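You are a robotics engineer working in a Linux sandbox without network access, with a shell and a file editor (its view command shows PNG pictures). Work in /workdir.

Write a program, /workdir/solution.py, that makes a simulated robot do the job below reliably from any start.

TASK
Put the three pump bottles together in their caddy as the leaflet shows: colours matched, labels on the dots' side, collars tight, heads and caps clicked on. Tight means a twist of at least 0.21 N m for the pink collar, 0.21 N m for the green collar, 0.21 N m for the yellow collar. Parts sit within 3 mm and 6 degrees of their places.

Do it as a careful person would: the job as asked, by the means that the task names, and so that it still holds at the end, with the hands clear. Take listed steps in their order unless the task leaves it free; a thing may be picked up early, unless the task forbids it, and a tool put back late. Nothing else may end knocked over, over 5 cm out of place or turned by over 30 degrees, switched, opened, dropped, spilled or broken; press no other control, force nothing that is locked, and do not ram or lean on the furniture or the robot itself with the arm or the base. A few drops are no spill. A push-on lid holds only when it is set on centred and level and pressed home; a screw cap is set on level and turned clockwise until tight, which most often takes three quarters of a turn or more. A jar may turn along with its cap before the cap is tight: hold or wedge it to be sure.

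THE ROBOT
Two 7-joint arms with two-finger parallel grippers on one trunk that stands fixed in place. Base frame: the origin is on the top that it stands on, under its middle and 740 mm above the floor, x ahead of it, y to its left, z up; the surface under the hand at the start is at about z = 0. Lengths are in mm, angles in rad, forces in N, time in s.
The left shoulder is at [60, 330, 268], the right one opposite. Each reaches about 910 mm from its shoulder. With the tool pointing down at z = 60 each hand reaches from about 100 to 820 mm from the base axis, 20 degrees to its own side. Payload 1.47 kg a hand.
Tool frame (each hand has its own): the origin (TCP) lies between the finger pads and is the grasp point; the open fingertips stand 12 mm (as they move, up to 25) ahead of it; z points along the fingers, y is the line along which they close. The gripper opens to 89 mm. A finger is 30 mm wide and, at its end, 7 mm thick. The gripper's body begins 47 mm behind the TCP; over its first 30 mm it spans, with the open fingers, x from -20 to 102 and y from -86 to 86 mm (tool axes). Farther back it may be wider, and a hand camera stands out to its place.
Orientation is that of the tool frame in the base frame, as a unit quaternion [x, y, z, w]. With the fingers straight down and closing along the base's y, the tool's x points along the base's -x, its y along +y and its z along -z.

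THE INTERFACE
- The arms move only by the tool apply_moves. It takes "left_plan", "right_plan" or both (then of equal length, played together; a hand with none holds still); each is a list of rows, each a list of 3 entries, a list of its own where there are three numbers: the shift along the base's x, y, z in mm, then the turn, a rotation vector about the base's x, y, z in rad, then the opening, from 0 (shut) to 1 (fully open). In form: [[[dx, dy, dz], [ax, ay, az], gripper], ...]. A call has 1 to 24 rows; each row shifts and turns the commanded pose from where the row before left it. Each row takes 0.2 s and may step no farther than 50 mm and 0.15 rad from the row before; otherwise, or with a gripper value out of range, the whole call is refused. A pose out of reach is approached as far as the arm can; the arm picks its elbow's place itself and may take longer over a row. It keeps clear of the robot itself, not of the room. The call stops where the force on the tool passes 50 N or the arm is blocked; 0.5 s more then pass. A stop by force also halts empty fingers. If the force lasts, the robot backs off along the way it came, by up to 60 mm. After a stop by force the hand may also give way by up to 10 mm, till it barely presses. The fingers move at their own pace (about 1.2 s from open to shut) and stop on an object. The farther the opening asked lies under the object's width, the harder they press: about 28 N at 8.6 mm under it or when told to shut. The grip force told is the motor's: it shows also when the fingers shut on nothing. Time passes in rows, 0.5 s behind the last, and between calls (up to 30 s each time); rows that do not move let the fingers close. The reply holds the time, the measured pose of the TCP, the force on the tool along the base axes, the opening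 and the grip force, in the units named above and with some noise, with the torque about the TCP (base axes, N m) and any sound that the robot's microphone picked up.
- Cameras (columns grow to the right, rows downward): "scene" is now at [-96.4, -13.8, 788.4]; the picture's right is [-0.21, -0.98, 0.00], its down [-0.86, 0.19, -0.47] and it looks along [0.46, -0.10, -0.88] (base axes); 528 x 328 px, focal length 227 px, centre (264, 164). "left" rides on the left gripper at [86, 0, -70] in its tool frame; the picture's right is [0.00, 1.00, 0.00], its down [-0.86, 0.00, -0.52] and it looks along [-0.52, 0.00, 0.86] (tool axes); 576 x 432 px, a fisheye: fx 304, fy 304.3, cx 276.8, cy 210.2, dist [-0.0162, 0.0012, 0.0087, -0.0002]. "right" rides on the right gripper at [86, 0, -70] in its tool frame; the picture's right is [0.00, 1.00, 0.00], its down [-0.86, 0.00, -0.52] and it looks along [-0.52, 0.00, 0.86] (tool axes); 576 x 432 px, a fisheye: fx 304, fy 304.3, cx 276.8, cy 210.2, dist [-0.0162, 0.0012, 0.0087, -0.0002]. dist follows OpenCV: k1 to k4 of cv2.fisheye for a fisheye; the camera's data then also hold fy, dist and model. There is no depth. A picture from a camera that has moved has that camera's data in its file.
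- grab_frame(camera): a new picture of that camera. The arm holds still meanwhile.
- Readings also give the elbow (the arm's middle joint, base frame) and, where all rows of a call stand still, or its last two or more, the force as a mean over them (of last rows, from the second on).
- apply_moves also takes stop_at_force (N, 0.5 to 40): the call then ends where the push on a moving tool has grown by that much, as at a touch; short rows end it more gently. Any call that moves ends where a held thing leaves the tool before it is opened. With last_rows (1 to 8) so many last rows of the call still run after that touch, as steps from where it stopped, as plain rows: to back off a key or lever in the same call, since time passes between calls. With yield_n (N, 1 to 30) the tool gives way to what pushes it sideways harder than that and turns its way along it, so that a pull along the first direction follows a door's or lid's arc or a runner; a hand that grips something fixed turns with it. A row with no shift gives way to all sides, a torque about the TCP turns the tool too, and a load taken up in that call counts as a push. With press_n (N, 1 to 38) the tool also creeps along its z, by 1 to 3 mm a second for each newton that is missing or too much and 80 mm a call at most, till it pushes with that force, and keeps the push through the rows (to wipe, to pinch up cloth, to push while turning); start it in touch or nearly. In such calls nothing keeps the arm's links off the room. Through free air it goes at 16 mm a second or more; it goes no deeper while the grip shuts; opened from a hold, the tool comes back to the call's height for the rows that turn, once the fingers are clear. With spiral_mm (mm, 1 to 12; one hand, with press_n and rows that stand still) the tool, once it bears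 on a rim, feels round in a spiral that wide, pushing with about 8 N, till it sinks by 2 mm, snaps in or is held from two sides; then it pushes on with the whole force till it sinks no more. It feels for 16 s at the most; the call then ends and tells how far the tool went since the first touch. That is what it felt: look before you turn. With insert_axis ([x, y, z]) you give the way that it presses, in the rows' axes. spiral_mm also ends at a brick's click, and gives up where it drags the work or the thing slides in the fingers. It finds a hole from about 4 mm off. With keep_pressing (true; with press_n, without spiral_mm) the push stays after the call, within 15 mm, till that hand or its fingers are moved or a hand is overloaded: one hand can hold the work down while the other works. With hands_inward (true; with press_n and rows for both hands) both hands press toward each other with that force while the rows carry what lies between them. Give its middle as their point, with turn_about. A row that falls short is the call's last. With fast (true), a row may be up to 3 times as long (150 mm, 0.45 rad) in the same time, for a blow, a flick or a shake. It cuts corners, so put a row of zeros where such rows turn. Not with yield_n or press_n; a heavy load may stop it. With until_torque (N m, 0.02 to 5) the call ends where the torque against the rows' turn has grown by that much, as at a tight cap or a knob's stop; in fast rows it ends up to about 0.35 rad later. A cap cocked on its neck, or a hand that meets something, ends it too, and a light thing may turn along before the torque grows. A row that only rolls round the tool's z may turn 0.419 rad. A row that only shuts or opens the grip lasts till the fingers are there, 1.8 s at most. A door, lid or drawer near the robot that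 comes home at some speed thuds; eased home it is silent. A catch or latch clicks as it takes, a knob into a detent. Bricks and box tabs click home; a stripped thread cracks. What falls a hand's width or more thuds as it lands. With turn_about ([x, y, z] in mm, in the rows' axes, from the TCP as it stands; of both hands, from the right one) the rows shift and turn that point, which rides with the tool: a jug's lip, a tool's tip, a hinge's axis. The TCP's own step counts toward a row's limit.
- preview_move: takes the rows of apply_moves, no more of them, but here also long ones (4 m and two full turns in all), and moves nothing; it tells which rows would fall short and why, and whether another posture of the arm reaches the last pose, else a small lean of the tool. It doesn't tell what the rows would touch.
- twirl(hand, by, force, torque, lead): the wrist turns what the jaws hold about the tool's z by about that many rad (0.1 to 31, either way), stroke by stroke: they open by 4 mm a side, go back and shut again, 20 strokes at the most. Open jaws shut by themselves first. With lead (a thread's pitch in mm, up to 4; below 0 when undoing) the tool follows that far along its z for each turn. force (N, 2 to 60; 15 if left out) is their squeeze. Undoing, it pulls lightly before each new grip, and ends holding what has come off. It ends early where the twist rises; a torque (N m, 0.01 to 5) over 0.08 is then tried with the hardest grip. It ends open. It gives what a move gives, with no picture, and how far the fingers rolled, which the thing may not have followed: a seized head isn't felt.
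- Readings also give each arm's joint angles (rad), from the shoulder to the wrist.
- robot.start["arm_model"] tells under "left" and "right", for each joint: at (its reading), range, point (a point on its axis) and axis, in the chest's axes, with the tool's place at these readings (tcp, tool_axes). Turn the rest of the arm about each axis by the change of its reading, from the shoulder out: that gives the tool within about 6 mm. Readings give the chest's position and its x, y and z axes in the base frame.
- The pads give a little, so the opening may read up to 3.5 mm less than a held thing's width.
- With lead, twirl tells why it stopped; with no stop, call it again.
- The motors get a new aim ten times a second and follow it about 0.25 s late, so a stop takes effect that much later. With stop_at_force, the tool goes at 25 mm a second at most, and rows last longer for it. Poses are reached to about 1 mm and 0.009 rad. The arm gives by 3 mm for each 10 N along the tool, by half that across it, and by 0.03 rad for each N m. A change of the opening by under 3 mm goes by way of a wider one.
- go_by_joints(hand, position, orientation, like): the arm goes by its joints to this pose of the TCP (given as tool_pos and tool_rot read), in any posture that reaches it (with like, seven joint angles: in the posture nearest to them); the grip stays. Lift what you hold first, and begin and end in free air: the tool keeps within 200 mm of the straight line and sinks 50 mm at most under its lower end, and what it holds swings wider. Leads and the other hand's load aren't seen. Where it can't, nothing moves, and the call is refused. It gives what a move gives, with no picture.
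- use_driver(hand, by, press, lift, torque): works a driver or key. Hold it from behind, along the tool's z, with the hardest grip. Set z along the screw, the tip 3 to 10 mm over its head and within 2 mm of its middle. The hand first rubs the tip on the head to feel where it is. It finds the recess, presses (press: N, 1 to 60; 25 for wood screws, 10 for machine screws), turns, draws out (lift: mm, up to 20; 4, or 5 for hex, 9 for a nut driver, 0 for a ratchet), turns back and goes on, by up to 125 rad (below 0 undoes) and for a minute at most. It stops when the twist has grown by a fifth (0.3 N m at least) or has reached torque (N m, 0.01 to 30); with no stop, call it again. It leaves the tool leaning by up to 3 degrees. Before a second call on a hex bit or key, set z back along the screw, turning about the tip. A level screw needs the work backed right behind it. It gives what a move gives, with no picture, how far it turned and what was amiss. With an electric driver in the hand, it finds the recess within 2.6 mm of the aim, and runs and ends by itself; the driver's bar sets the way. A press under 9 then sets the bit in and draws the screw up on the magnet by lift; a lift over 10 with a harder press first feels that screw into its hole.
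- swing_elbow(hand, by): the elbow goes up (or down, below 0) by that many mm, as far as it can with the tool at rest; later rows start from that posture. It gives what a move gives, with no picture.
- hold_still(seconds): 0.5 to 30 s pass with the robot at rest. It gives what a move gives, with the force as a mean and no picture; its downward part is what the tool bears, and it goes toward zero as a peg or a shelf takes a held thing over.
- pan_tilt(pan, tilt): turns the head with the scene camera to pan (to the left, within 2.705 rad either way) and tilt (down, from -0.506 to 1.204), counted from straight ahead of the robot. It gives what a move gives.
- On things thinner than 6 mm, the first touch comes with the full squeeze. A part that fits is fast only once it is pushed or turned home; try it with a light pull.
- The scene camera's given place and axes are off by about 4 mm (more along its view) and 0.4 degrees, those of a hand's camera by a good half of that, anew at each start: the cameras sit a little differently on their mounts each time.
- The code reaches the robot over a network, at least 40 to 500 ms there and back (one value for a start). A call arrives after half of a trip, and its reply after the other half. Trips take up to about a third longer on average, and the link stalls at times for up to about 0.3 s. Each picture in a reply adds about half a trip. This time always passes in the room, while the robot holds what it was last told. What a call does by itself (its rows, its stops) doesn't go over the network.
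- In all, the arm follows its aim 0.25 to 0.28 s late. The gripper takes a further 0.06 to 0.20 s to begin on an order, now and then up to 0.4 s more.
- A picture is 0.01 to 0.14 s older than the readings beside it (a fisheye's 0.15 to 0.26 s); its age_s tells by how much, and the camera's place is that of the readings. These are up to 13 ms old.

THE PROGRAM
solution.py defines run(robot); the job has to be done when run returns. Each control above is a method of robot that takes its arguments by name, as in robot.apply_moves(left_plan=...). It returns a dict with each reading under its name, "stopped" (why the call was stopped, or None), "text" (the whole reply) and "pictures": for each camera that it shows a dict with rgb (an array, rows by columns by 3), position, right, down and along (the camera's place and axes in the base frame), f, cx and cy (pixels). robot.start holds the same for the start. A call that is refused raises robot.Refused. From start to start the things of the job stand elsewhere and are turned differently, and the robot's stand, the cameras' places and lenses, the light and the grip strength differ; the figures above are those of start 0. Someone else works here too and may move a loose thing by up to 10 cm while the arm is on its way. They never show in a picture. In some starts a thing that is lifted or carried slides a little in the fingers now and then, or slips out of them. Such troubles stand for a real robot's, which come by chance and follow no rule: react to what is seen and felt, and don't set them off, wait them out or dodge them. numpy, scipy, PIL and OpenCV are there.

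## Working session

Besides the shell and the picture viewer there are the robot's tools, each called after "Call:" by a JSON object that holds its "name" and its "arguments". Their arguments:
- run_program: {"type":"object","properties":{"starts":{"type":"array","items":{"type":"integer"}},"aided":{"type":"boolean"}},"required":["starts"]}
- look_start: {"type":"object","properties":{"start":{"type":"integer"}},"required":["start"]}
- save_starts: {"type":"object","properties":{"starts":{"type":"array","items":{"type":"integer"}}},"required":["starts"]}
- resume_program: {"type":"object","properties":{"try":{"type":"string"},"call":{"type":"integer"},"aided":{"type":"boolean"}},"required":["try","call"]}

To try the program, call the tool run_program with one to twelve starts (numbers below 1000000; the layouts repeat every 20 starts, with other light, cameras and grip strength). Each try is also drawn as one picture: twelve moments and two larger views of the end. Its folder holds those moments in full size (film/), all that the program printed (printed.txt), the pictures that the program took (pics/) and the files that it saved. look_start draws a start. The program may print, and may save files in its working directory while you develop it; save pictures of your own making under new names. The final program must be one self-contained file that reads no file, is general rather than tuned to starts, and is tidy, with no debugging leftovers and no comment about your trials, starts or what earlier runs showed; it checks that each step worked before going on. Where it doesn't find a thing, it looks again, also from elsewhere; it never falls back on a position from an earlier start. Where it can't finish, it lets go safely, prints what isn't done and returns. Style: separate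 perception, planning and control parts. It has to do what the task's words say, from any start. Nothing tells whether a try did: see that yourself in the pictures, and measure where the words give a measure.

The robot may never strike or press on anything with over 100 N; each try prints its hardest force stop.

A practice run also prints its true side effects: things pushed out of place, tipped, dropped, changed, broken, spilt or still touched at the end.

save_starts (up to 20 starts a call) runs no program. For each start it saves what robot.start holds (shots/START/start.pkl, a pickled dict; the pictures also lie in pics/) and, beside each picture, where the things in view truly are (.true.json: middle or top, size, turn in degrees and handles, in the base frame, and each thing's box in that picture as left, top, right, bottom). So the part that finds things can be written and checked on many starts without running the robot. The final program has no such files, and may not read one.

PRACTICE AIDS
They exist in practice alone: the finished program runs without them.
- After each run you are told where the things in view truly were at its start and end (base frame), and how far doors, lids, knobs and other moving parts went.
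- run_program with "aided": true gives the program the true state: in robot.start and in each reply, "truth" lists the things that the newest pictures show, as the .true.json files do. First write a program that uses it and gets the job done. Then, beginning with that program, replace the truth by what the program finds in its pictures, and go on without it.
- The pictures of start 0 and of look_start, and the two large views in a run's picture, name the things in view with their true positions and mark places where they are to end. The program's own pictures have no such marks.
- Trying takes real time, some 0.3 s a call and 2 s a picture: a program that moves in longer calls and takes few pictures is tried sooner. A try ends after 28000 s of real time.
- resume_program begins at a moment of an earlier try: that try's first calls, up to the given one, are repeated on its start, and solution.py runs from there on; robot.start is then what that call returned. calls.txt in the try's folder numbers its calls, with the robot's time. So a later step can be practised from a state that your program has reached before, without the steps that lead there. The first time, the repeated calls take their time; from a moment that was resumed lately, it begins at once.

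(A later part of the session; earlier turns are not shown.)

Call:
{"name": "run_program", "arguments": {"starts": [120,121,122,123,124,125,126,127,132,135,137,139], "aided": true}}

```text
start 120: the program ran to its end; ended at 1683 s after 850 calls; force stops 0; side effects: none; picture: runs/020_start120/film.png
truly, at the start (base frame, mm): bottle caddy middle [344.0, -35.0, 20.0], turned -179.0 degrees; pink bottle middle [353.0, 59.0, 61.0], turned -163.0 degrees; pink pump middle [448.0, -461.0, 83.0], turned -90.0 degrees; green bottle middle [605.0, 148.0, 53.0], turned 63.0 degrees; green pump middle [449.0, -321.0, 83.0], turned -90.0 degrees; yellow bottle middle [390.0, 182.0, 61.0], turned -113.0 degrees; yellow pump middle [448.0, -391.0, 83.0], turned -90.0 degrees; pink collar middle [422.0, -208.0, 9.0], turned -14.0 degrees; pink pump head middle [568.0, -396.0, 8.0], turned -151.0 degrees; pink travel cap middle [192.0, 303.0, 32.0], turned -38.0 degrees; green collar middle [436.0, -268.0, 17.0], turned 33.0 degrees; green pump head middle [152.0, -468.0, 8.0], turned -163.0 degrees; green travel cap middle [528.0, 141.0, 32.0], turned -129.0 degrees; yellow collar middle [325.0, -123.0, 9.0], turned 24.0 degrees; yellow pump head middle [330.0, -202.0, 8.0], turned 178.0 degrees; yellow travel cap middle [412.0, 374.0, 32.0], turned 88.0 degrees
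truly, at the end (base frame, mm): bottle caddy middle [344.0, -35.0, 20.0], turned -179.0 degrees; pink bottle middle [418.0, -33.0, 63.0], turned -179.0 degrees; pink pump middle [418.0, -33.0, 82.0], turned -79.0 degrees; green bottle middle [344.0, -34.0, 63.0], turned -179.0 degrees; green pump middle [344.0, -34.0, 82.0], turned -90.0 degrees; yellow bottle middle [269.0, -36.0, 63.0], turned -179.0 degrees; yellow pump middle [269.0, -36.0, 82.0], turned -87.0 degrees; pink collar middle [418.0, -33.0, 112.0], turned -30.0 degrees; pink pump head middle [418.0, -30.0, 144.0], turned -178.0 degrees; pink travel cap middle [418.0, -33.0, 126.0], turned -37.0 degrees; green collar middle [344.0, -34.0, 112.0], turned 34.0 degrees; green pump head middle [344.0, -31.0, 144.0], turned -179.0 degrees; green travel cap middle [344.0, -34.0, 126.0], turned -127.0 degrees; yellow collar middle [269.0, -36.0, 112.0], turned 11.0 degrees; yellow pump head middle [269.0, -33.0, 144.0], turned -179.0 degrees; yellow travel cap middle [269.0, -36.0, 126.0], turned 93.0 degrees
All three bottles are put together.

start 121: the program ran to its end; ended at 2247 s after 1033 calls; force stops 0; side effects: none; picture: runs/020_start121/film.png
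truly, at the start (base frame, mm): bottle caddy middle [395.0, 0.0, 20.0], turned -90.0 degrees; pink bottle middle [410.0, 166.0, 61.0], turned 162.0 degrees; pink pump middle [463.0, -360.0, 83.0], turned -90.0 degrees; green bottle middle [583.0, 348.0, 53.0], turned 5.0 degrees; green pump middle [463.0, -220.0, 83.0], turned -90.0 degrees; yellow bottle middle [262.0, 448.0, 53.0], turned -180.0 degrees; yellow pump middle [463.0, -290.0, 83.0], turned -90.0 degrees; pink collar middle [252.0, 16.0, 9.0], turned -23.0 degrees; pink pump head middle [338.0, -331.0, 16.0], turned -174.0 degrees; pink travel cap middle [253.0, -53.0, 32.0], turned 155.0 degrees; green collar middle [180.0, -366.0, 9.0], turned 179.0 degrees; green pump head middle [464.0, -13.0, 8.0], turned -58.0 degrees; green travel cap middle [122.0, 122.0, 32.0], turned 36.0 degrees; yellow collar middle [260.0, -296.0, 17.0], turned -101.0 degrees; yellow pump head middle [367.0, -288.0, 16.0], turned -118.0 degrees; yellow travel cap middle [194.0, 317.0, 19.0], turned 88.0 degrees
truly, at the end (base frame, mm): bottle caddy middle [395.0, 0.0, 20.0], turned -90.0 degrees; pink bottle middle [396.0, 75.0, 63.0], turned -89.0 degrees; pink pump middle [396.0, 75.0, 82.0], turned -84.0 degrees; green bottle middle [395.0, 0.0, 63.0], turned -91.0 degrees; yellow bottle middle [394.0, -75.0, 63.0], turned -89.0 degrees; yellow pump middle [395.0, -75.0, 82.0], turned -98.0 degrees; pink collar middle [396.0, 75.0, 112.0], turned -39.0 degrees; pink pump head middle [393.0, 75.0, 144.0], turned -92.0 degrees; pink travel cap middle [396.0, 75.0, 126.0], turned 152.0 degrees; green collar middle [395.0, 0.0, 112.0], turned 141.0 degrees; green pump head middle [392.0, 0.0, 144.0], turned -90.0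 degrees; green travel cap middle [395.0, 0.0, 126.0], turned 71.0 degrees; yellow collar middle [394.0, -75.0, 112.0], turned -108.0 degrees; yellow pump head middle [392.0, -75.0, 144.0], turned -91.0 degrees; yellow travel cap middle [394.0, -75.0, 126.0], turned 82.0 degrees; bottle leaflet middle [618.0, 16.0, 133.0], turned -88.0 degrees
All three bottles are put together.

start 122: the program ran to its end; ended at 1668 s after 917 calls; force stops 0; side effects: none; picture: runs/020_start122/film.png
truly, at the start (base frame, mm): bottle caddy middle [305.0, 9.0, 20.0], turned -101.0 degrees; pink bottle middle [328.0, 178.0, 61.0], turned 59.0 degrees; pink pump middle [340.0, -362.0, 83.0], turned -91.0 degrees; green bottle middle [209.0, 308.0, 61.0], turned 110.0 degrees; green pump middle [344.0, -222.0, 83.0], turned -91.0 degrees; yellow bottle middle [69.0, 157.0, 53.0], turned -167.0 degrees; yellow pump middle [342.0, -292.0, 83.0], turned -91.0 degrees; pink collar middle [455.0, -357.0, 9.0], turned 120.0 degrees; pink pump head middle [247.0, -368.0, 16.0], turned -25.0 degrees; pink travel cap middle [293.0, 486.0, 32.0], turned 177.0 degrees; green collar middle [130.0, -33.0, 9.0], turned -174.0 degrees; green pump head middle [188.0, 23.0, 8.0], turned 108.0 degrees; green travel cap middle [173.0, 118.0, 32.0], turned -6.0 degrees; yellow collar middle [387.0, -462.0, 9.0], turned 53.0 degrees; yellow pump head middle [216.0, -232.0, 16.0], turned -15.0 degrees; yellow travel cap middle [442.0, 383.0, 19.0], turned -84.0 degrees
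truly, at the end (base frame, mm): bottle caddy middle [305.0, 9.0, 20.0], turned -101.0 degrees; pink bottle middle [320.0, 83.0, 63.0], turned -101.0 degrees; pink pump middle [320.0, 84.0, 82.0], turned -88.0 degrees; green bottle middle [305.0, 9.0, 63.0], turned -101.0 degrees; green pump middle [305.0, 9.0, 82.0], turned -104.0 degrees; yellow bottle middle [290.0, -64.0, 63.0], turned -101.0 degrees; yellow pump middle [291.0, -64.0, 82.0], turned -84.0 degrees; pink collar middle [320.0, 83.0, 112.0], turned 96.0 degrees; pink pump head middle [317.0, 84.0, 144.0], turned -102.0 degrees; pink travel cap middle [320.0, 83.0, 126.0], turned 173.0 degrees; green collar middle [305.0, 9.0, 112.0], turned 163.0 degrees; green pump head middle [302.0, 9.0, 144.0], turned -102.0 degrees; green travel cap middle [305.0, 9.0, 126.0], turned 4.0 degrees; yellow collar middle [290.0, -64.0, 112.0], turned 45.0 degrees; yellow pump head middle [288.0, -63.0, 144.0], turned -101.0 degrees; yellow travel cap middle [290.0, -64.0, 126.0], turned -39.0 degrees
All three bottles are put together.

start 123: the program ran to its end; ended at 1631 s after 838 calls; force stops 0; side effects: none; picture: runs/020_start123/film.png
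truly, at the start (base frame, mm): bottle caddy middle [317.0, -128.0, 20.0], turned 42.0 degrees; pink bottle middle [317.0, 199.0, 61.0], turned -22.0 degrees; pink pump middle [397.0, -513.0, 83.0], turned -83.0 degrees; green bottle middle [337.0, 358.0, 53.0], turned -162.0 degrees; green pump middle [380.0, -374.0, 83.0], turned -83.0 degrees; yellow bottle middle [385.0, 65.0, 61.0], turned -33.0 degrees; yellow pump middle [388.0, -444.0, 83.0], turned -83.0 degrees; pink collar middle [293.0, -510.0, 17.0], turned -152.0 degrees; pink pump head middle [175.0, -369.0, 16.0], turned -90.0 degrees; pink travel cap middle [92.0, 9.0, 32.0], turned 16.0 degrees; green collar middle [282.0, -355.0, 17.0], turned 27.0 degrees; green pump head middle [165.0, -496.0, 7.0], turned -69.0 degrees; green travel cap middle [335.0, 297.0, 36.0], turned 91.0 degrees; yellow collar middle [311.0, -288.0, 9.0], turned 103.0 degrees; yellow pump head middle [164.0, -221.0, 8.0], turned -118.0 degrees; yellow travel cap middle [301.0, 84.0, 40.0], turned -168.0 degrees
truly, at the end (base frame, mm): bottle caddy middle [317.0, -128.0, 20.0], turned 42.0 degrees; pink bottle middle [261.0, -178.0, 63.0], turned 42.0 degrees; pink pump middle [261.0, -177.0, 82.0], turned -72.0 degrees; green bottle middle [317.0, -128.0, 63.0], turned 42.0 degrees; yellow bottle middle [374.0, -79.0, 63.0], turned 42.0 degrees; yellow pump middle [374.0, -78.0, 82.0], turned -88.0 degrees; pink collar middle [261.0, -178.0, 112.0], turned -154.0 degrees; pink pump head middle [263.0, -180.0, 144.0], turned 41.0 degrees; pink travel cap middle [261.0, -178.0, 126.0], turned 6.0 degrees; green collar middle [317.0, -128.0, 112.0], turned 8.0 degrees; green travel cap middle [317.0, -128.0, 126.0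], turned 122.0 degrees; yellow collar middle [374.0, -79.0, 112.0], turned 80.0 degrees; yellow pump head middle [376.0, -81.0, 144.0], turned 40.0 degrees; yellow travel cap middle [374.0, -79.0, 126.0], turned -142.0 degrees; bottle leaflet middle [566.0, -137.0, 133.0], turned -92.0 degrees; pump board middle [300.0, -453.0, 58.0], turned -83.0 degrees
All three bottles are put together.

start 124: the program ran to its end; ended at 1564 s after 840 calls; force stops 0; side effects: none; picture: runs/020_start124/film.png
truly, at the start (base frame, mm): bottle caddy middle [350.0, -21.0, 20.0], turned -133.0 degrees; pink bottle middle [608.0, 368.0, 53.0], turned -87.0 degrees; pink pump middle [463.0, -360.0, 83.0], turned -90.0 degrees; green bottle middle [169.0, 270.0, 23.0], turned -75.0 degrees; green pump middle [463.0, -220.0, 83.0], turned -90.0 degrees; yellow bottle middle [183.0, 144.0, 53.0], turned -179.0 degrees; yellow pump middle [463.0, -290.0, 83.0], turned -90.0 degrees; pink collar middle [518.0, -333.0, 9.0], turned -53.0 degrees; pink pump head middle [436.0, -453.0, 8.0], turned -141.0 degrees; pink travel cap middle [280.0, 389.0, 40.0], turned -3.0 degrees; green collar middle [176.0, -213.0, 9.0], turned -56.0 degrees; green pump head middle [487.0, -25.0, 8.0], turned 3.0 degrees; green travel cap middle [421.0, 141.0, 32.0], turned 45.0 degrees; yellow collar middle [342.0, -189.0, 17.0], turned 103.0 degrees; yellow pump head middle [391.0, -249.0, 16.0], turned 80.0 degrees; yellow travel cap middle [370.0, 426.0, 40.0], turned -61.0 degrees
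truly, at the end (base frame, mm): bottle caddy middle [350.0, -21.0, 20.0], turned -134.0 degrees; pink bottle middle [401.0, 34.0, 63.0], turned -133.0 degrees; pink pump middle [401.0, 33.0, 82.0], turned -82.0 degrees; green bottle middle [349.0, -21.0, 63.0], turned -133.0 degrees; green pump middle [349.0, -22.0, 82.0], turned -98.0 degrees; yellow bottle middle [299.0, -75.0, 63.0], turned -134.0 degrees; yellow pump middle [298.0, -75.0, 82.0], turned -91.0 degrees; pink collar middle [401.0, 34.0, 112.0], turned -73.0 degrees; pink pump head middle [399.0, 35.0, 144.0], turned -134.0 degrees; pink travel cap middle [401.0, 34.0, 126.0], turned -61.0 degrees; green collar middle [349.0, -21.0, 112.0], turned -40.0 degrees; green pump head middle [346.0, -20.0, 145.0], turned -132.0 degrees; green travel cap middle [349.0, -21.0, 126.0], turned 62.0 degrees; yellow collar middle [299.0, -75.0, 112.0], turned 78.0 degrees; yellow pump head middle [296.0, -73.0, 144.0], turned -133.0 degrees; yellow travel cap middle [299.0, -75.0, 126.0], turned -56.0 degrees
All three bottles are put together.

start 125: the program ran to its end; ended at 1825 s after 971 calls; force stops 0; side effects: none; picture: runs/020_start125/film.png
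truly, at the start (base frame, mm): bottle caddy middle [183.0, -105.0, 20.0], turned -16.0 degrees; pink bottle middle [174.0, 313.0, 61.0], turned 130.0 degrees; pink pump middle [363.0, -410.0, 83.0], turned -90.0 degrees; green bottle middle [85.0, 161.0, 53.0], turned -118.0 degrees; green pump middle [363.0, -270.0, 83.0], turned -90.0 degrees; yellow bottle middle [370.0, 411.0, 23.0], turned -59.0 degrees; yellow pump middle [363.0, -340.0, 83.0], turned -90.0 degrees; pink collar middle [95.0, -418.0, 9.0], turned -11.0 degrees; pink pump head middle [68.0, -225.0, 8.0], turned -95.0 degrees; pink travel cap middle [255.0, 31.0, 32.0], turned 154.0 degrees; green collar middle [305.0, -331.0, 17.0], turned -3.0 degrees; green pump head middle [303.0, -261.0, 16.0], turned -103.0 degrees; green travel cap middle [353.0, 61.0, 32.0], turned 78.0 degrees; yellow collar middle [192.0, -398.0, 17.0], turned -63.0 degrees; yellow pump head middle [140.0, -211.0, 7.0], turned -136.0 degrees; yellow travel cap middle [96.0, 14.0, 32.0], turned 36.0 degrees
truly, at the end (base frame, mm): bottle caddy middle [183.0, -105.0, 20.0], turned -17.0 degrees; pink bottle middle [111.0, -84.0, 63.0], turned -16.0 degrees; pink pump middle [111.0, -84.0, 82.0], turned -69.0 degrees; green bottle middle [183.0, -105.0, 63.0], turned -16.0 degrees; green pump middle [183.0, -105.0, 82.0], turned -97.0 degrees; yellow bottle middle [255.0, -126.0, 63.0], turned -15.0 degrees; yellow pump middle [255.0, -126.0, 82.0], turned -92.0 degrees; pink collar middle [111.0, -84.0, 112.0], turned 108.0 degrees; pink pump head middle [110.0, -87.0, 145.0], turned -17.0 degrees; pink travel cap middle [111.0, -84.0, 126.0], turned 120.0 degrees; green collar middle [183.0, -105.0, 112.0],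 turned 55.0 degrees; green pump head middle [182.0, -108.0, 144.0], turned -18.0 degrees; green travel cap middle [183.0, -105.0, 126.0], turned 74.0 degrees; yellow collar middle [255.0, -126.0, 112.0], turned -5.0 degrees; yellow pump head middle [254.0, -129.0, 144.0], turned -18.0 degrees; yellow travel cap middle [255.0, -126.0, 126.0], turned 34.0 degrees
All three bottles are put together.

start 126: the program ran to its end; ended at 1862 s after 903 calls; force stops 0; side effects: none; picture: runs/020_start126/film.png
truly, at the start (base frame, mm): bottle caddy middle [423.0, -2.0, 20.0], turned -111.0 degrees; pink bottle middle [185.0, 419.0, 53.0], turned -143.0 degrees; pink pump middle [435.0, -364.0, 83.0], turned -98.0 degrees; green bottle middle [556.0, 367.0, 23.0], turned -4.0 degrees; green pump middle [454.0, -226.0, 83.0], turned -98.0 degrees; yellow bottle middle [385.0, 232.0, 61.0], turned -29.0 degrees; yellow pump middle [444.0, -295.0, 83.0], turned -98.0 degrees; pink collar middle [525.0, -285.0, 9.0], turned -96.0 degrees; pink pump head middle [575.0, -258.0, 8.0], turned -107.0 degrees; pink travel cap middle [251.0, 206.0, 40.0], turned -42.0 degrees; green collar middle [376.0, -470.0, 9.0], turned 171.0 degrees; green pump head middle [279.0, -416.0, 8.0], turned -5.0 degrees; green travel cap middle [395.0, 349.0, 40.0], turned 1.0 degrees; yellow collar middle [243.0, 21.0, 9.0], turned 83.0 degrees; yellow pump head middle [274.0, -81.0, 8.0], turned 176.0 degrees; yellow travel cap middle [416.0, 475.0, 19.0], turned -98.0 degrees
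truly, at the end (base frame, mm): bottle caddy middle [422.0, -2.0, 20.0], turned -112.0 degrees; pink bottle middle [449.0, 68.0, 63.0], turned -113.0 degrees; pink pump middle [449.0, 68.0, 82.0], turned -108.0 degrees; green bottle middle [421.0, -1.0, 63.0], turned -112.0 degrees; green pump middle [422.0, -1.0, 82.0], turned -104.0 degrees; yellow bottle middle [394.0, -72.0, 63.0], turned -111.0 degrees; yellow pump middle [394.0, -72.0, 82.0], turned -94.0 degrees; pink collar middle [449.0, 68.0, 112.0], turned -103.0 degrees; pink pump head middle [447.0, 69.0, 144.0], turned -110.0 degrees; pink travel cap middle [449.0, 68.0, 126.0], turned -20.0 degrees; green collar middle [421.0, -1.0, 112.0], turned 168.0 degrees; green pump head middle [419.0, 0.0, 144.0], turned -111.0 degrees; green travel cap middle [421.0, -1.0, 126.0], turned -53.0 degrees; yellow collar middle [394.0, -72.0, 112.0], turned 94.0 degrees; yellow pump head middle [392.0, -71.0, 144.0], turned -113.0 degrees; yellow travel cap middle [394.0, -72.0, 126.0], turned -111.0 degrees
All three bottles are put together.

start 127: the program ran to its end; ended at 1722 s after 868 calls; force stops 0; side effects: none; picture: runs/020_start127/film.png
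truly, at the start (base frame, mm): bottle caddy middle [361.0, -33.0, 20.0], turned -91.0 degrees; pink bottle middle [199.0, 332.0, 23.0], turned 79.0 degrees; pink pump middle [463.0, -410.0, 83.0], turned -90.0 degrees; green bottle middle [464.0, -128.0, 53.0], turned 169.0 degrees; green pump middle [463.0, -270.0, 83.0], turned -90.0 degrees; yellow bottle middle [642.0, 254.0, 53.0], turned -33.0 degrees; yellow pump middle [463.0, -340.0, 83.0], turned -90.0 degrees; pink collar middle [77.0, -173.0, 9.0], turned 98.0 degrees; pink pump head middle [526.0, -295.0, 8.0], turned 139.0 degrees; pink travel cap middle [250.0, -43.0, 32.0], turned -177.0 degrees; green collar middle [315.0, -387.0, 17.0], turned 178.0 degrees; green pump head middle [162.0, -206.0, 8.0], turned -119.0 degrees; green travel cap middle [330.0, 357.0, 40.0], turned -109.0 degrees; yellow pump head middle [219.0, -139.0, 8.0], turned -145.0 degrees; yellow travel cap middle [189.0, 106.0, 32.0], turned -110.0 degrees; pump board middle [375.0, -340.0, 58.0], turned -90.0 degrees
truly, at the end (base frame, mm): bottle caddy middle [361.0, -33.0, 20.0], turned -91.0 degrees; pink bottle middle [362.0, 42.0, 63.0], turned -89.0 degrees; pink pump middle [362.0, 41.0, 82.0], turned -79.0 degrees; green bottle middle [361.0, -33.0, 63.0], turned -91.0 degrees; yellow bottle middle [359.0, -109.0, 63.0], turned -91.0 degrees; yellow pump middle [358.0, -108.0, 82.0], turned -86.0 degrees; pink collar middle [362.0, 42.0, 112.0], turned 144.0 degrees; pink pump head middle [359.0, 41.0, 144.0], turned -91.0 degrees; pink travel cap middle [362.0, 42.0, 126.0], turned -174.0 degrees; green collar middle [361.0, -33.0, 112.0], turned 158.0 degrees; green pump head middle [357.0, -33.0, 145.0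], turned -91.0 degrees; green travel cap middle [361.0, -33.0, 126.0], turned -162.0 degrees; yellow collar middle [359.0, -109.0, 112.0], turned -171.0 degrees; yellow pump head middle [356.0, -108.0, 144.0], turned -91.0 degrees; yellow travel cap middle [359.0, -109.0, 126.0], turned -107.0 degrees; bottle leaflet middle [612.0, -22.0, 133.0], turned -90.0 degrees
All three bottles are put together.

start 132: the program ran to its end; ended at 1510 s after 781 calls; force stops 0; side effects: none; picture: runs/020_start132/film.png
truly, at the start (base frame, mm): bottle caddy middle [387.0, -8.0, 20.0], turned -86.0 degrees; pink bottle middle [204.0, 432.0, 53.0], turned 33.0 degrees; pink pump middle [463.0, -360.0, 83.0], turned -90.0 degrees; green bottle middle [357.0, 208.0, 61.0], turned -69.0 degrees; green pump middle [463.0, -220.0, 83.0], turned -90.0 degrees; yellow bottle middle [425.0, 124.0, 51.0], turned 56.0 degrees; yellow pump middle [463.0, -290.0, 83.0], turned -90.0 degrees; pink collar middle [210.0, -422.0, 9.0], turned 13.0 degrees; pink pump head middle [414.0, -360.0, 16.0], turned -179.0 degrees; pink travel cap middle [377.0, 484.0, 32.0], turned 70.0 degrees; green collar middle [243.0, -96.0, 9.0], turned 81.0 degrees; green pump head middle [255.0, -211.0, 16.0], turned -132.0 degrees; green travel cap middle [267.0, 133.0, 32.0], turned -56.0 degrees; yellow collar middle [469.0, -39.0, 9.0], turned -61.0 degrees; yellow pump head middle [536.0, -287.0, 8.0], turned 115.0 degrees; yellow travel cap middle [219.0, 29.0, 32.0], turned -83.0 degrees
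truly, at the end (base frame, mm): bottle caddy middle [387.0, -8.0, 20.0], turned -86.0 degrees; pink bottle middle [383.0, 67.0, 63.0], turned -87.0 degrees; pink pump middle [383.0, 68.0, 82.0], turned -86.0 degrees; green bottle middle [387.0, -8.0, 63.0], turned -86.0 degrees; green pump middle [387.0, -8.0, 82.0], turned -89.0 degrees; yellow bottle middle [391.0, -82.0, 63.0], turned -86.0 degrees; yellow pump middle [392.0, -83.0, 82.0], turned -81.0 degrees; pink collar middle [383.0, 67.0, 112.0], turned 4.0 degrees; pink pump head middle [379.0, 67.0, 144.0], turned -87.0 degrees; pink travel cap middle [383.0, 67.0, 126.0], turned 71.0 degrees; green collar middle [387.0, -8.0, 112.0], turned 79.0 degrees; green pump head middle [384.0, -8.0, 144.0], turned -87.0 degrees; green travel cap middle [387.0, -8.0, 126.0], turned -59.0 degrees; yellow collar middle [391.0, -82.0, 112.0], turned -73.0 degrees; yellow pump head middle [389.0, -83.0, 144.0], turned -87.0 degrees; yellow travel cap middle [391.0, -82.0, 126.0], turned -82.0 degrees
All three bottles are put together.

start 135: the program ran to its end; ended at 1431 s after 732 calls; force stops 0; side effects: none; picture: runs/020_start135/film.png
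truly, at the start (base frame, mm): bottle caddy middle [395.0, 0.0, 20.0], turned -90.0 degrees; pink bottle middle [128.0, 426.0, 53.0], turned -38.0 degrees; pink pump middle [463.0, -360.0, 83.0], turned -90.0 degrees; green bottle middle [641.0, 333.0, 53.0], turned -74.0 degrees; green pump middle [463.0, -220.0, 83.0], turned -90.0 degrees; yellow bottle middle [488.0, 320.0, 61.0], turned 162.0 degrees; yellow pump middle [463.0, -290.0, 83.0], turned -90.0 degrees; pink collar middle [183.0, -349.0, 9.0], turned 71.0 degrees; pink pump head middle [208.0, -62.0, 8.0], turned 161.0 degrees; pink travel cap middle [217.0, 121.0, 32.0], turned -92.0 degrees; green collar middle [423.0, -445.0, 9.0], turned -82.0 degrees; green pump head middle [385.0, -187.0, 16.0], turned -101.0 degrees; green travel cap middle [473.0, 120.0, 32.0], turned 104.0 degrees; yellow collar middle [291.0, -49.0, 9.0], turned -139.0 degrees; yellow pump head middle [222.0, -130.0, 8.0], turned 138.0 degrees; yellow travel cap middle [299.0, 114.0, 32.0], turned 19.0 degrees
truly, at the end (base frame, mm): bottle caddy middle [395.0, 0.0, 20.0], turned -90.0 degrees; pink bottle middle [395.0, 75.0, 63.0], turned -90.0 degrees; pink pump middle [395.0, 76.0, 82.0], turned -90.0 degrees; green bottle middle [394.0, 0.0, 63.0], turned -89.0 degrees; green pump middle [395.0, 1.0, 82.0], turned -93.0 degrees; yellow bottle middle [394.0, -75.0, 63.0], turned -89.0 degrees; yellow pump middle [395.0, -75.0, 82.0], turned -95.0 degrees; pink collar middle [395.0, 75.0, 112.0], turned 154.0 degrees; pink pump head middle [392.0, 76.0, 144.0], turned -89.0 degrees; pink travel cap middle [395.0, 75.0, 126.0], turned -74.0 degrees; green collar middle [394.0, 0.0, 112.0], turned -85.0 degrees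; green pump head middle [392.0, 1.0, 144.0], turned -90.0 degrees; green travel cap middle [394.0, 0.0, 126.0], turned 81.0 degrees; yellow collar middle [394.0, -75.0, 112.0], turned -161.0 degrees; yellow pump head middle [392.0, -75.0, 144.0], turned -90.0 degrees; yellow travel cap middle [394.0, -75.0, 126.0], turned 19.0 degrees
All three bottles are put together.

start 137: the program ran to its end; ended at 1673 s after 924 calls; force stops 0; side effects: none; picture: runs/020_start137/film.png
truly, at the start (base frame, mm): bottle caddy middle [323.0, -61.0, 20.0], turned -139.0 degrees; pink bottle middle [484.0, 337.0, 53.0], turned 109.0 degrees; pink pump middle [413.0, -410.0, 83.0], turned -90.0 degrees; green bottle middle [352.0, 450.0, 23.0], turned 89.0 degrees; green pump middle [413.0, -270.0, 83.0], turned -90.0 degrees; yellow bottle middle [316.0, 54.0, 23.0], turned 79.0 degrees; yellow pump middle [413.0, -340.0, 83.0], turned -90.0 degrees; pink collar middle [242.0, -257.0, 17.0], turned 53.0 degrees; pink pump head middle [136.0, -249.0, 8.0], turned -157.0 degrees; pink travel cap middle [99.0, 23.0, 32.0], turned 125.0 degrees; green collar middle [276.0, -543.0, 9.0], turned -173.0 degrees; green pump head middle [568.0, -368.0, 8.0], turned 179.0 degrees; green travel cap middle [242.0, 83.0, 32.0], turned 7.0 degrees; yellow collar middle [317.0, -343.0, 17.0], turned -71.0 degrees; yellow pump head middle [312.0, -271.0, 16.0], turned -144.0 degrees; yellow travel cap middle [561.0, 216.0, 32.0], turned 127.0 degrees
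truly, at the end (base frame, mm): bottle caddy middle [323.0, -61.0, 20.0], turned -139.0 degrees; pink bottle middle [380.0, -12.0, 63.0], turned -139.0 degrees; pink pump middle [380.0, -12.0, 82.0], turned -83.0 degrees; green bottle middle [324.0, -60.0, 63.0], turned -140.0 degrees; green pump middle [324.0, -60.0, 82.0], turned -86.0 degrees; yellow bottle middle [266.0, -109.0, 63.0], turned -139.0 degrees; yellow pump middle [266.0, -109.0, 82.0], turned -81.0 degrees; pink collar middle [380.0, -12.0, 112.0], turned 52.0 degrees; pink pump head middle [378.0, -9.0, 145.0], turned -139.0 degrees; pink travel cap middle [380.0, -12.0, 126.0], turned 124.0 degrees; green collar middle [324.0, -60.0, 112.0], turned 158.0 degrees; green pump head middle [322.0, -58.0, 144.0], turned -140.0 degrees; green travel cap middle [324.0, -60.0, 126.0], turned 20.0 degrees; yellow collar middle [266.0, -109.0, 112.0], turned -63.0 degrees; yellow pump head middle [264.0, -107.0, 144.0], turned -141.0 degrees; yellow travel cap middle [266.0, -109.0, 126.0], turned 133.0 degrees
All three bottles are put together.

start 139: the program ran to its end; ended at 1536 s after 886 calls; force stops 0; side effects: none; picture: runs/020_start139/film.png
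truly, at the start (base frame, mm): bottle caddy middle [367.0, -158.0, 20.0], turned 167.0 degrees; pink bottle middle [537.0, 209.0, 53.0], turned 42.0 degrees; pink pump middle [463.0, -560.0, 83.0], turned -90.0 degrees; green bottle middle [227.0, 244.0, 53.0], turned 143.0 degrees; green pump middle [463.0, -420.0, 83.0], turned -90.0 degrees; yellow bottle middle [200.0, 89.0, 53.0], turned 24.0 degrees; yellow pump middle [463.0, -490.0, 83.0], turned -90.0 degrees; pink collar middle [404.0, -281.0, 9.0], turned 66.0 degrees; pink pump head middle [306.0, -285.0, 8.0], turned -2.0 degrees; pink travel cap middle [569.0, 86.0, 32.0], turned 155.0 degrees; green collar middle [415.0, -414.0, 17.0], turned -47.0 degrees; green pump head middle [102.0, -449.0, 8.0], turned -28.0 degrees; green travel cap middle [249.0, -52.0, 32.0], turned -29.0 degrees; yellow collar middle [334.0, -358.0, 15.0], turned 11.0 degrees; yellow pump head middle [363.0, -644.0, 8.0], turned 77.0 degrees; yellow travel cap middle [292.0, 137.0, 40.0], turned -46.0 degrees
truly, at the end (base frame, mm): bottle caddy middle [367.0, -157.0, 20.0], turned 167.0 degrees; pink bottle middle [440.0, -174.0, 63.0], turned 166.0 degrees; pink pump middle [440.0, -174.0, 82.0], turned -100.0 degrees; green bottle middle [367.0, -157.0, 63.0], turned 167.0 degrees; green pump middle [367.0, -156.0, 82.0], turned -93.0 degrees; yellow bottle middle [294.0, -140.0, 63.0], turned 166.0 degrees; yellow pump middle [294.0, -140.0, 82.0], turned -85.0 degrees; pink collar middle [440.0, -174.0, 112.0], turned 44.0 degrees; pink pump head middle [441.0, -171.0, 144.0], turned 166.0 degrees; pink travel cap middle [440.0, -174.0, 126.0], turned 147.0 degrees; green collar middle [367.0, -157.0, 112.0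], turned -71.0 degrees; green pump head middle [367.0, -153.0, 144.0], turned 166.0 degrees; green travel cap middle [367.0, -157.0, 126.0], turned -39.0 degrees; yellow collar middle [294.0, -140.0, 112.0], turned -10.0 degrees; yellow pump head middle [294.0, -137.0, 145.0], turned 169.0 degrees; yellow travel cap middle [294.0, -140.0, 126.0], turned -57.0 degrees
All three bottles are put together.
```

```bash
cd /workdir; cp -r src src_020; for r in runs/020_*; do echo "== $r"; grep -h "SETBACK\|TRUTH MOVE\|HEARD\|VALUEERROR\|NO LOOK\|LOST\|TURNED\|is_raised\|gets_hemmed_in.*True\|Traceback\|END\|NONE" $r/log.txt | cut -c1-190; done
```

```text
== runs/020_start120
1115s #516 SETBACK apply_moves was refused: row 1 steps farther than a row can; nothing moved
1170s #546 SETBACK apply_moves was refused: row 1 steps farther than a row can; nothing moved
1226s #573 SETBACK apply_moves was refused: row 4 steps farther than a row can; nothing moved
1308s #606 SETBACK apply_moves was refused: row 4 steps farther than a row can; nothing moved
1683s #846 END cpu 108
== runs/020_start121
699s #342 TRUTH MOVE pink collar [252.0, 16.0, 9.0] -23.0 0 -> [292.0, -8.0, 9.0] -23.0 0
700s #343 TRUTH MOVE pink collar [292.0, -8.0, 9.0] -23.0 0 -> [309.0, -18.0, 9.0] -24.0 0
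700s #344 SETBACK it is no longer where it was
1260s #524 SETBACK it is no longer where it was
1481s #655 turn_head TURNED 
1712s #781 SETBACK it is no longer where it was
1739s #795 SETBACK it is no longer where it was
1778s #813 SETBACK it is no longer where it was
1821s #831 SETBACK it is no longer where it was
1860s #849 SETBACK it is no longer where it was
1903s #867 SETBACK it is no longer where it was
1943s #883 SETBACK it is no longer where it was
1943s #883 install yellow cap seated=False LOST true [374.0, 231.0, 27.0]
1978s #899 SETBACK it is no longer where it was
2011s #913 SETBACK it is no longer where it was
2082s #949 SETBACK it is no longer where it was
2110s #963 SETBACK it is no longer where it was
2246s #1033 END cpu 222
== runs/020_start122
247s #151 SETBACK there is no clear way to carry it
1074s #532 TRUTH MOVE green pump head [188.0, 23.0, 8.0] 108.0 0 -> [206.0, 97.0, 8.0] 57.0 0
1074s #534 SETBACK it is no longer where it was
1498s #814 SETBACK it is no longer where it was
1573s #856 SETBACK it lies otherwise than it seemed
1600s #872 SETBACK it is no longer where it was
1668s #917 END cpu 130
== runs/020_start123
242s #137 TRUTH MOVE green travel cap [334.0, 297.0, 36.0] 91.0 45 -> [334.0, 300.0, 20.0] -1.0 90
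704s #356 TRUTH MOVE green collar [206.0, -38.0, 9.0] 16.0 0 -> [150.0, 41.0, 9.0] 17.0 0
705s #358 SETBACK it is no longer where it was
1080s #493 SETBACK it is no longer where it was
1282s #622 turn_head TURNED 
1631s #838 END cpu 172
== runs/020_start124
1564s #840 END cpu 116
== runs/020_start125
130s #85 grasp NONE (9s cpu)
130s #85 gets_hemmed_in yellow head True (9s cpu)
689s #416 SETBACK apply_moves was refused: row 3 steps farther than a row can; nothing moved
1264s #623 TRUTH MOVE pink pump head [68.0, -225.0, 8.0] -95.0 0 -> [71.0, -224.0, 8.0] -98.0 0
1443s #736 turn_head TURNED 
1698s #898 SETBACK it is no longer where it was
1825s #970 END cpu 159
== runs/020_start126
1159s #489 TRUTH MOVE yellow pump [397.0, -71.0, 83.0] -94.0 0 -> [394.0, -72.0, 82.0] -93.0 0
1190s #507 SETBACK it is no longer where it was
1225s #524 TRUTH MOVE pink pump head [575.0, -258.0, 8.0] -107.0 0 -> [574.0, -255.0, 8.0] -132.0 0
1270s #548 SETBACK it is no longer where it was
1308s #570 SETBACK there is no clear way to carry it
1409s #630 turn_head TURNED 
1445s #652 TRUTH MOVE green pump head [279.0, -416.0, 8.0] -5.0 90 -> [276.0, -415.0, 10.0] 172.0 90
1548s #716 SETBACK it is no longer where it was
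1862s #903 END cpu 104
== runs/020_start127
1347s #633 turn_head TURNED 
1535s #749 TRUTH MOVE yellow collar [361.0, -108.0, 113.0] -171.0 1 -> [358.0, -108.0, 112.0] -171.0 0
1722s #868 END cpu 114
== runs/020_start132
186s #106 TRUTH MOVE yellow bottle [425.0, 124.0, 51.0] 56.0 49 -> [440.0, 123.0, 47.0] 41.0 57
817s #440 TRUTH MOVE green bottle [386.0, -8.0, 63.0] -86.0 0 -> [387.0, -9.0, 67.0] -86.0 1
817s #440 TRUTH MOVE green pump [387.0, -9.0, 83.0] -90.0 0 -> [386.0, -9.0, 86.0] -89.0 1
818s #441 TRUTH MOVE green bottle [387.0, -9.0, 67.0] -86.0 1 -> [386.0, -8.0, 73.0] -86.0 1
818s #441 TRUTH MOVE green pump [386.0, -9.0, 86.0] -89.0 1 -> [385.0, -9.0, 92.0] -89.0 1
822s #443 TRUTH MOVE green bottle [387.0, -8.0, 72.0] -87.0 0 -> [387.0, -8.0, 63.0] -86.0 0
822s #443 TRUTH MOVE green pump [387.0, -8.0, 91.0] -90.0 0 -> [387.0, -8.0, 83.0] -89.0 0
1510s #781 END cpu 102
== runs/020_start135
742s #380 TRUTH MOVE green collar [423.0, -445.0, 9.0] -82.0 0 -> [371.0, -456.0, 9.0] -76.0 0
743s #382 SETBACK it is no longer where it was
951s #464 TRUTH MOVE yellow bottle [395.0, -75.0, 63.0] -89.0 0 -> [395.0, -74.0, 67.0] -90.0 0
951s #464 TRUTH MOVE yellow pump [395.0, -75.0, 83.0] -90.0 0 -> [395.0, -74.0, 86.0] -94.0 0
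952s #465 TRUTH MOVE yellow bottle [395.0, -74.0, 67.0] -90.0 0 -> [394.0, -74.0, 71.0] -90.0 1
952s #465 TRUTH MOVE yellow pump [395.0, -74.0, 86.0] -94.0 0 -> [394.0, -74.0, 91.0] -94.0 1
956s #467 TRUTH MOVE yellow bottle [396.0, -74.0, 71.0] -90.0 0 -> [396.0, -75.0, 63.0] -89.0 0
956s #467 TRUTH MOVE yellow pump [395.0, -74.0, 91.0] -94.0 0 -> [395.0, -75.0, 83.0] -93.0 0
1187s #568 turn_head TURNED 
1431s #732 END cpu 105
== runs/020_start137
1434s #758 SETBACK it is no longer where it was
1672s #924 END cpu 135
== runs/020_start139
698s #395 TRUTH MOVE green collar [393.0, 11.0, 17.0] -61.0 0 -> [379.0, 76.0, 17.0] -63.0 0
699s #397 SETBACK it is no longer where it was
1143s #601 SETBACK apply_moves was refused: row 21 steps farther than a row can; nothing moved
1179s #629 SETBACK apply_moves was refused: row 21 steps farther than a row can; nothing moved
1536s #884 END cpu 110
```

View /workdir/runs/020_start121/film.png

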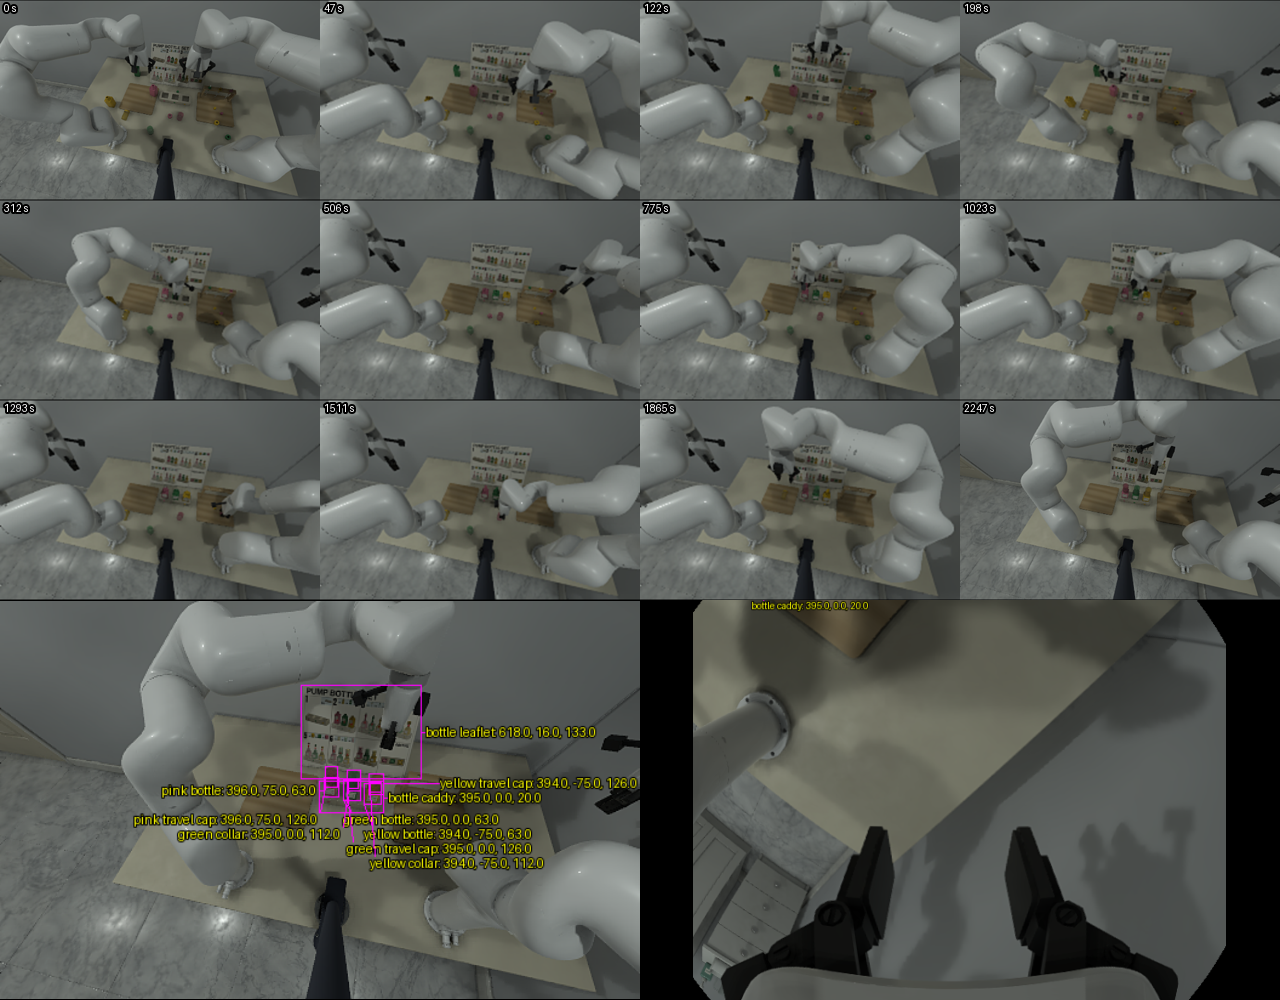

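```bash
cd /workdir; sed -n '/install green cap/,$p' runs/020_start121/log.txt | cut -c1-170 | head -70; echo; grep -B8 -A3 "steps farther" runs/020_start120/log.txt | cut -c1-170 | head -50
```

```text
1636s #743 install green cap seated=True err[ 0.1 -0.7 -0.2] tilt 0+0

1651s #752 update yellow cap q0.91 lead0.80 since0 err[ 0.7 -1.2  0.7] tilt 90-0 
1651s #752 grasp yellow cap left tilt30>30 open53 (6s cpu)
1674s #760 pick w39.2 err[ 1.2 -0.9  0.6] tilt 90-0 
1681s #764 fit_hold v140 d[-0.5  0.1  0.2] [ 0.2 -0.3  0.2] err[-0.2 -1.1  0.5] tilt 90-0 
1695s #775 still_there yellow cap False err[ 0.7 -0.8  0.7] tilt 90+0 
1695s #775 update yellow cap q0.77 lead0.78 since141 err[-1.5 -0.5 -7. ] tilt 90-0 
1695s #775 grasp yellow cap left tilt0>0 open53 (3s cpu)
1712s #781 still_there yellow cap False err[-1.5 -0.5 -7. ] tilt 90-0 
1712s #781 SETBACK it is no longer where it was
1721s #787 update yellow cap q0.92 lead0.88 since144 err[ 0.4 -0.4  0.8] tilt 90-0 
1721s #787 grasp yellow cap right tilt40>52 open53 
1739s #795 still_there yellow cap False err[ 0.4 -0.4  0.8] tilt 90-0 
1739s #795 SETBACK it is no longer where it was
1762s #805 update yellow cap q0.88 lead0.83 since147 err[ 0.2 -0.2  1. ] tilt 90-0 
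1762s #805 grasp yellow cap right tilt40>52 open53 
1778s #813 still_there yellow cap False err[ 0.2 -0.2  1. ] tilt 90-0 
1778s #813 SETBACK it is no longer where it was
1801s #823 update yellow cap q0.92 lead0.87 since150 err[ 0.4 -0.5  1. ] tilt 90+0 
1801s #823 grasp yellow cap right tilt40>53 open53 
1821s #831 still_there yellow cap False err[ 0.4 -0.5  1. ] tilt 90+0 
1821s #831 SETBACK it is no longer where it was
1842s #841 update yellow cap q0.87 lead0.92 since153 err[ 0.6 -0.4  0.5] tilt 90+0 
1842s #841 grasp yellow cap right tilt40>52 open53 
1860s #849 still_there yellow cap False err[ 0.6 -0.4  0.5] tilt 90+0 
1860s #849 SETBACK it is no longer where it was
1882s #859 update yellow cap q0.87 lead0.92 since156 err[ 0.6 -0.3  0.8] tilt 90-0 
1882s #859 grasp yellow cap right tilt40>52 open53 
1903s #867 still_there yellow cap False err[ 0.6 -0.3  0.8] tilt 90-0 
1903s #867 SETBACK it is no longer where it was
1926s #877 update yellow cap q0.90 lead0.91 since159 err[ 0.5 -0.6  1. ] tilt 90+0 
1926s #877 grasp yellow cap left tilt0>0 open53 (4s cpu)
1943s #883 still_there yellow cap False err[ 0.5 -0.6  1. ] tilt 90+0 
1943s #883 SETBACK it is no longer where it was
1943s #883 install yellow cap seated=False LOST true [374.0, 231.0, 27.0]

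1957s #891 update yellow cap q0.91 lead0.88 since162 err[ 0.6 -0.4  0.8] tilt 90-0 
1957s #891 grasp yellow cap right tilt40>52 open53 
1978s #899 still_there yellow cap False err[ 0.6 -0.4  0.8] tilt 90-0 
1978s #899 SETBACK it is no longer where it was
1999s #909 update yellow cap q0.89 lead0.86 since165 err[ 0.4 -0.8  0.6] tilt 90-0 
1999s #909 grasp yellow cap left tilt15>15 open53 (5s cpu)
2011s #913 still_there yellow cap False err[ 0.4 -0.8  0.6] tilt 90-0 
2011s #913 SETBACK it is no longer where it was
2020s #919 update yellow cap q0.91 lead0.86 since168 err[ 0.3 -0.4  1. ] tilt 90-0 
2020s #919 grasp yellow cap left tilt15>15 open53 (6s cpu)
2046s #929 pick w39.4 err[ 0.2 -0.8  0.2] tilt 90+0 
2050s #932 fit_hold v171 d[-0.3  0.1  0.4] [-0.  -0.3  0.2] err[ 0.4 -0.5 -0.1] tilt 90-0 
2064s #943 still_there yellow cap False err[ 0.3 -1.6  0. ] tilt 90+0 
2064s #943 update yellow cap q0.62 lead0.85 since172 err[-2.  -1.  -7.2] tilt 90-0 
2064s #943 grasp yellow cap left tilt0>0 open53 (4s cpu)
2082s #949 still_there yellow cap False err[-2.  -1.  -7.2] tilt 90-0 
2082s #949 SETBACK it is no longer where it was
2091s #955 update yellow cap q0.85 lead0.89 since175 err[ 0.2 -0.7  1. ] tilt 90+0 
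2091s #955 grasp yellow cap right tilt33>60 open53 
2110s #963 still_there yellow cap False err[ 0.2 -0.7  1. ] tilt 90+0 
2110s #963 SETBACK it is no longer where it was
2132s #973 update yellow cap q0.87 lead0.90 since178 err[ 0.3 -0.9  0.9] tilt 90+0 
2132s #973 grasp yellow cap right tilt33>60 open53 
2159s #985 pick w38.1 err[ 0.5 -0.7 -0.1] tilt 90-0 
2165s #988 fit_hold v181 d[-0.7  0.2 -0.7] [ 0.1 -0.2  0. ] err[ 0.8 -0.9 -0.4] tilt 1-1 
2193s #1004 update yellow cap q0.66 lead0.93 since182 err[ 0.5 -1.4 -0.1] tilt 0+0 
2193s #1004 grasp yellow cap left tilt0>seat open53 
2214s #1014 pick w39.5 err[ 0.4 -1.3 -1.1] tilt 0+1 
2221s #1018 fit_hold v185 d[-0.6 -0.  -0.3] [-0.   0.8  0.1] err[ 0.2 -1.3 -1.3] tilt 1-0 
2224s #1021 fit_hold v186 d[-0.2  0.1 -0.1] [-0.3  0.3 -0. ] err[-0.5 -1.6 -1.3] tilt 1+0 
2224s #1021   follow caddy 4 True q [0.24, 0.0, 0.66, 0.86] d[0.2 0.1] err[-0.1 -1.2 -0.2] tilt 0+0 yaw-0
2224s #1021   follow yellow bottle 1 True q [0.86] d[ 0.  -0.1] err[-0.3 -1.  -0.2] tilt 0+0 yaw-0
2235s #1026   feel 6.0 free h0.3 off [-0.1 -0.2] 

1079s #498   follow pink bottle 1 True q [0.73] d[-0.1  0.3] err[-0.7  0.4 -0.4] tilt 0+0 yaw+0
1079s #498   follow pink pump 1 False q [0.0] d[0. 0.] err[-0.2 -0.2  0.1] tilt 0+0
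1079s #498 seat_offset pink head [-0.2  1.1 -0.3] err[-0.2 -0.2 -0.4] tilt 1-1 yaw-1 
1079s #498 install pink head seated=True err[-0.2 -0.2 -0.4] tilt 1-1 yaw-1

1093s #507 update green head q0.79 lead0.67 since0 err[-0.2  0.5 -0.7] tilt 0+0 yaw+1 
1093s #507 grasp green head right tilt15>15 open31 
1109s #515 pick w16.6 err[-0.2  0.2 -0.2] tilt 0+0 yaw+0 
1115s #516 SETBACK apply_moves was refused: row 1 steps farther than a row can; nothing moved
1126s #520 fit_hold v96 d[-0.1  0.1  0.2] [-0.  -0.1  0. ] err[-0.3  0.9  0.1] tilt 0+0 yaw+0 
1140s #531 update green head q0.74 lead0.00 since97 err[ 2.3 -4.8 -0.5] tilt 0+0 yaw-154 
1149s #537 update green head q0.85 lead0.96 since97 err[-0.5  0.4 -0.5] tilt 0+0 yaw-1 
1149s #537 grasp green head right tilt15>15 open32 
1164s #545 pick w17.0 err[-0.6 -0.4 -0.4] tilt 1-1 yaw-4 
1170s #546 SETBACK apply_moves was refused: row 1 steps farther than a row can; nothing moved
1180s #550 fit_hold v102 d[-0.5 -0.   0.4] [ 0.   0.2 -0.2] err[-0.2  0.  -0.5] tilt 1-0 yaw-4 
1195s #561 update green head q0.87 lead0.63 since103 err[-0.6 -0.3 -0.5] tilt 0+0 yaw-1 
1195s #561 grasp green head right tilt15>15 open31 
1220s #572 pick w17.1 err[-0.8  0.5  0.2] tilt 0+0 yaw-1 
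1226s #573 SETBACK apply_moves was refused: row 4 steps farther than a row can; nothing moved
1247s #579 fit_hold v106 d[-1.9 -0.1  2.8] [-0.2  1.3  0. ] err[ 0.4 -1.  -3. ] tilt 0+2 yaw-0 
1278s #594 update green head q0.87 lead0.97 since107 err[ 0.2 -0.  -0.5] tilt 0+0 yaw+1 
1278s #594 grasp green head right tilt15>15 open31 (3s cpu)
1303s #605 pick w16.8 err[-0.7  0.1  0.1] tilt 0+0 yaw+1 
1308s #606 SETBACK apply_moves was refused: row 4 steps farther than a row can; nothing moved
1317s #610 fit_hold v110 d[-4.9  0.   5.6] [-0.   1.5  0.1] err[ 0.3 -2.6 -6.6] tilt 1+1 yaw+1 
1343s #626 still_there green head False err[ 0.  -2.7 -6.6] tilt 0+0 yaw+0 
1343s #626 update green head q0.75 lead1.37 since111 err[-0.4  0.5 -0.5] tilt 0+0 yaw-1 
```

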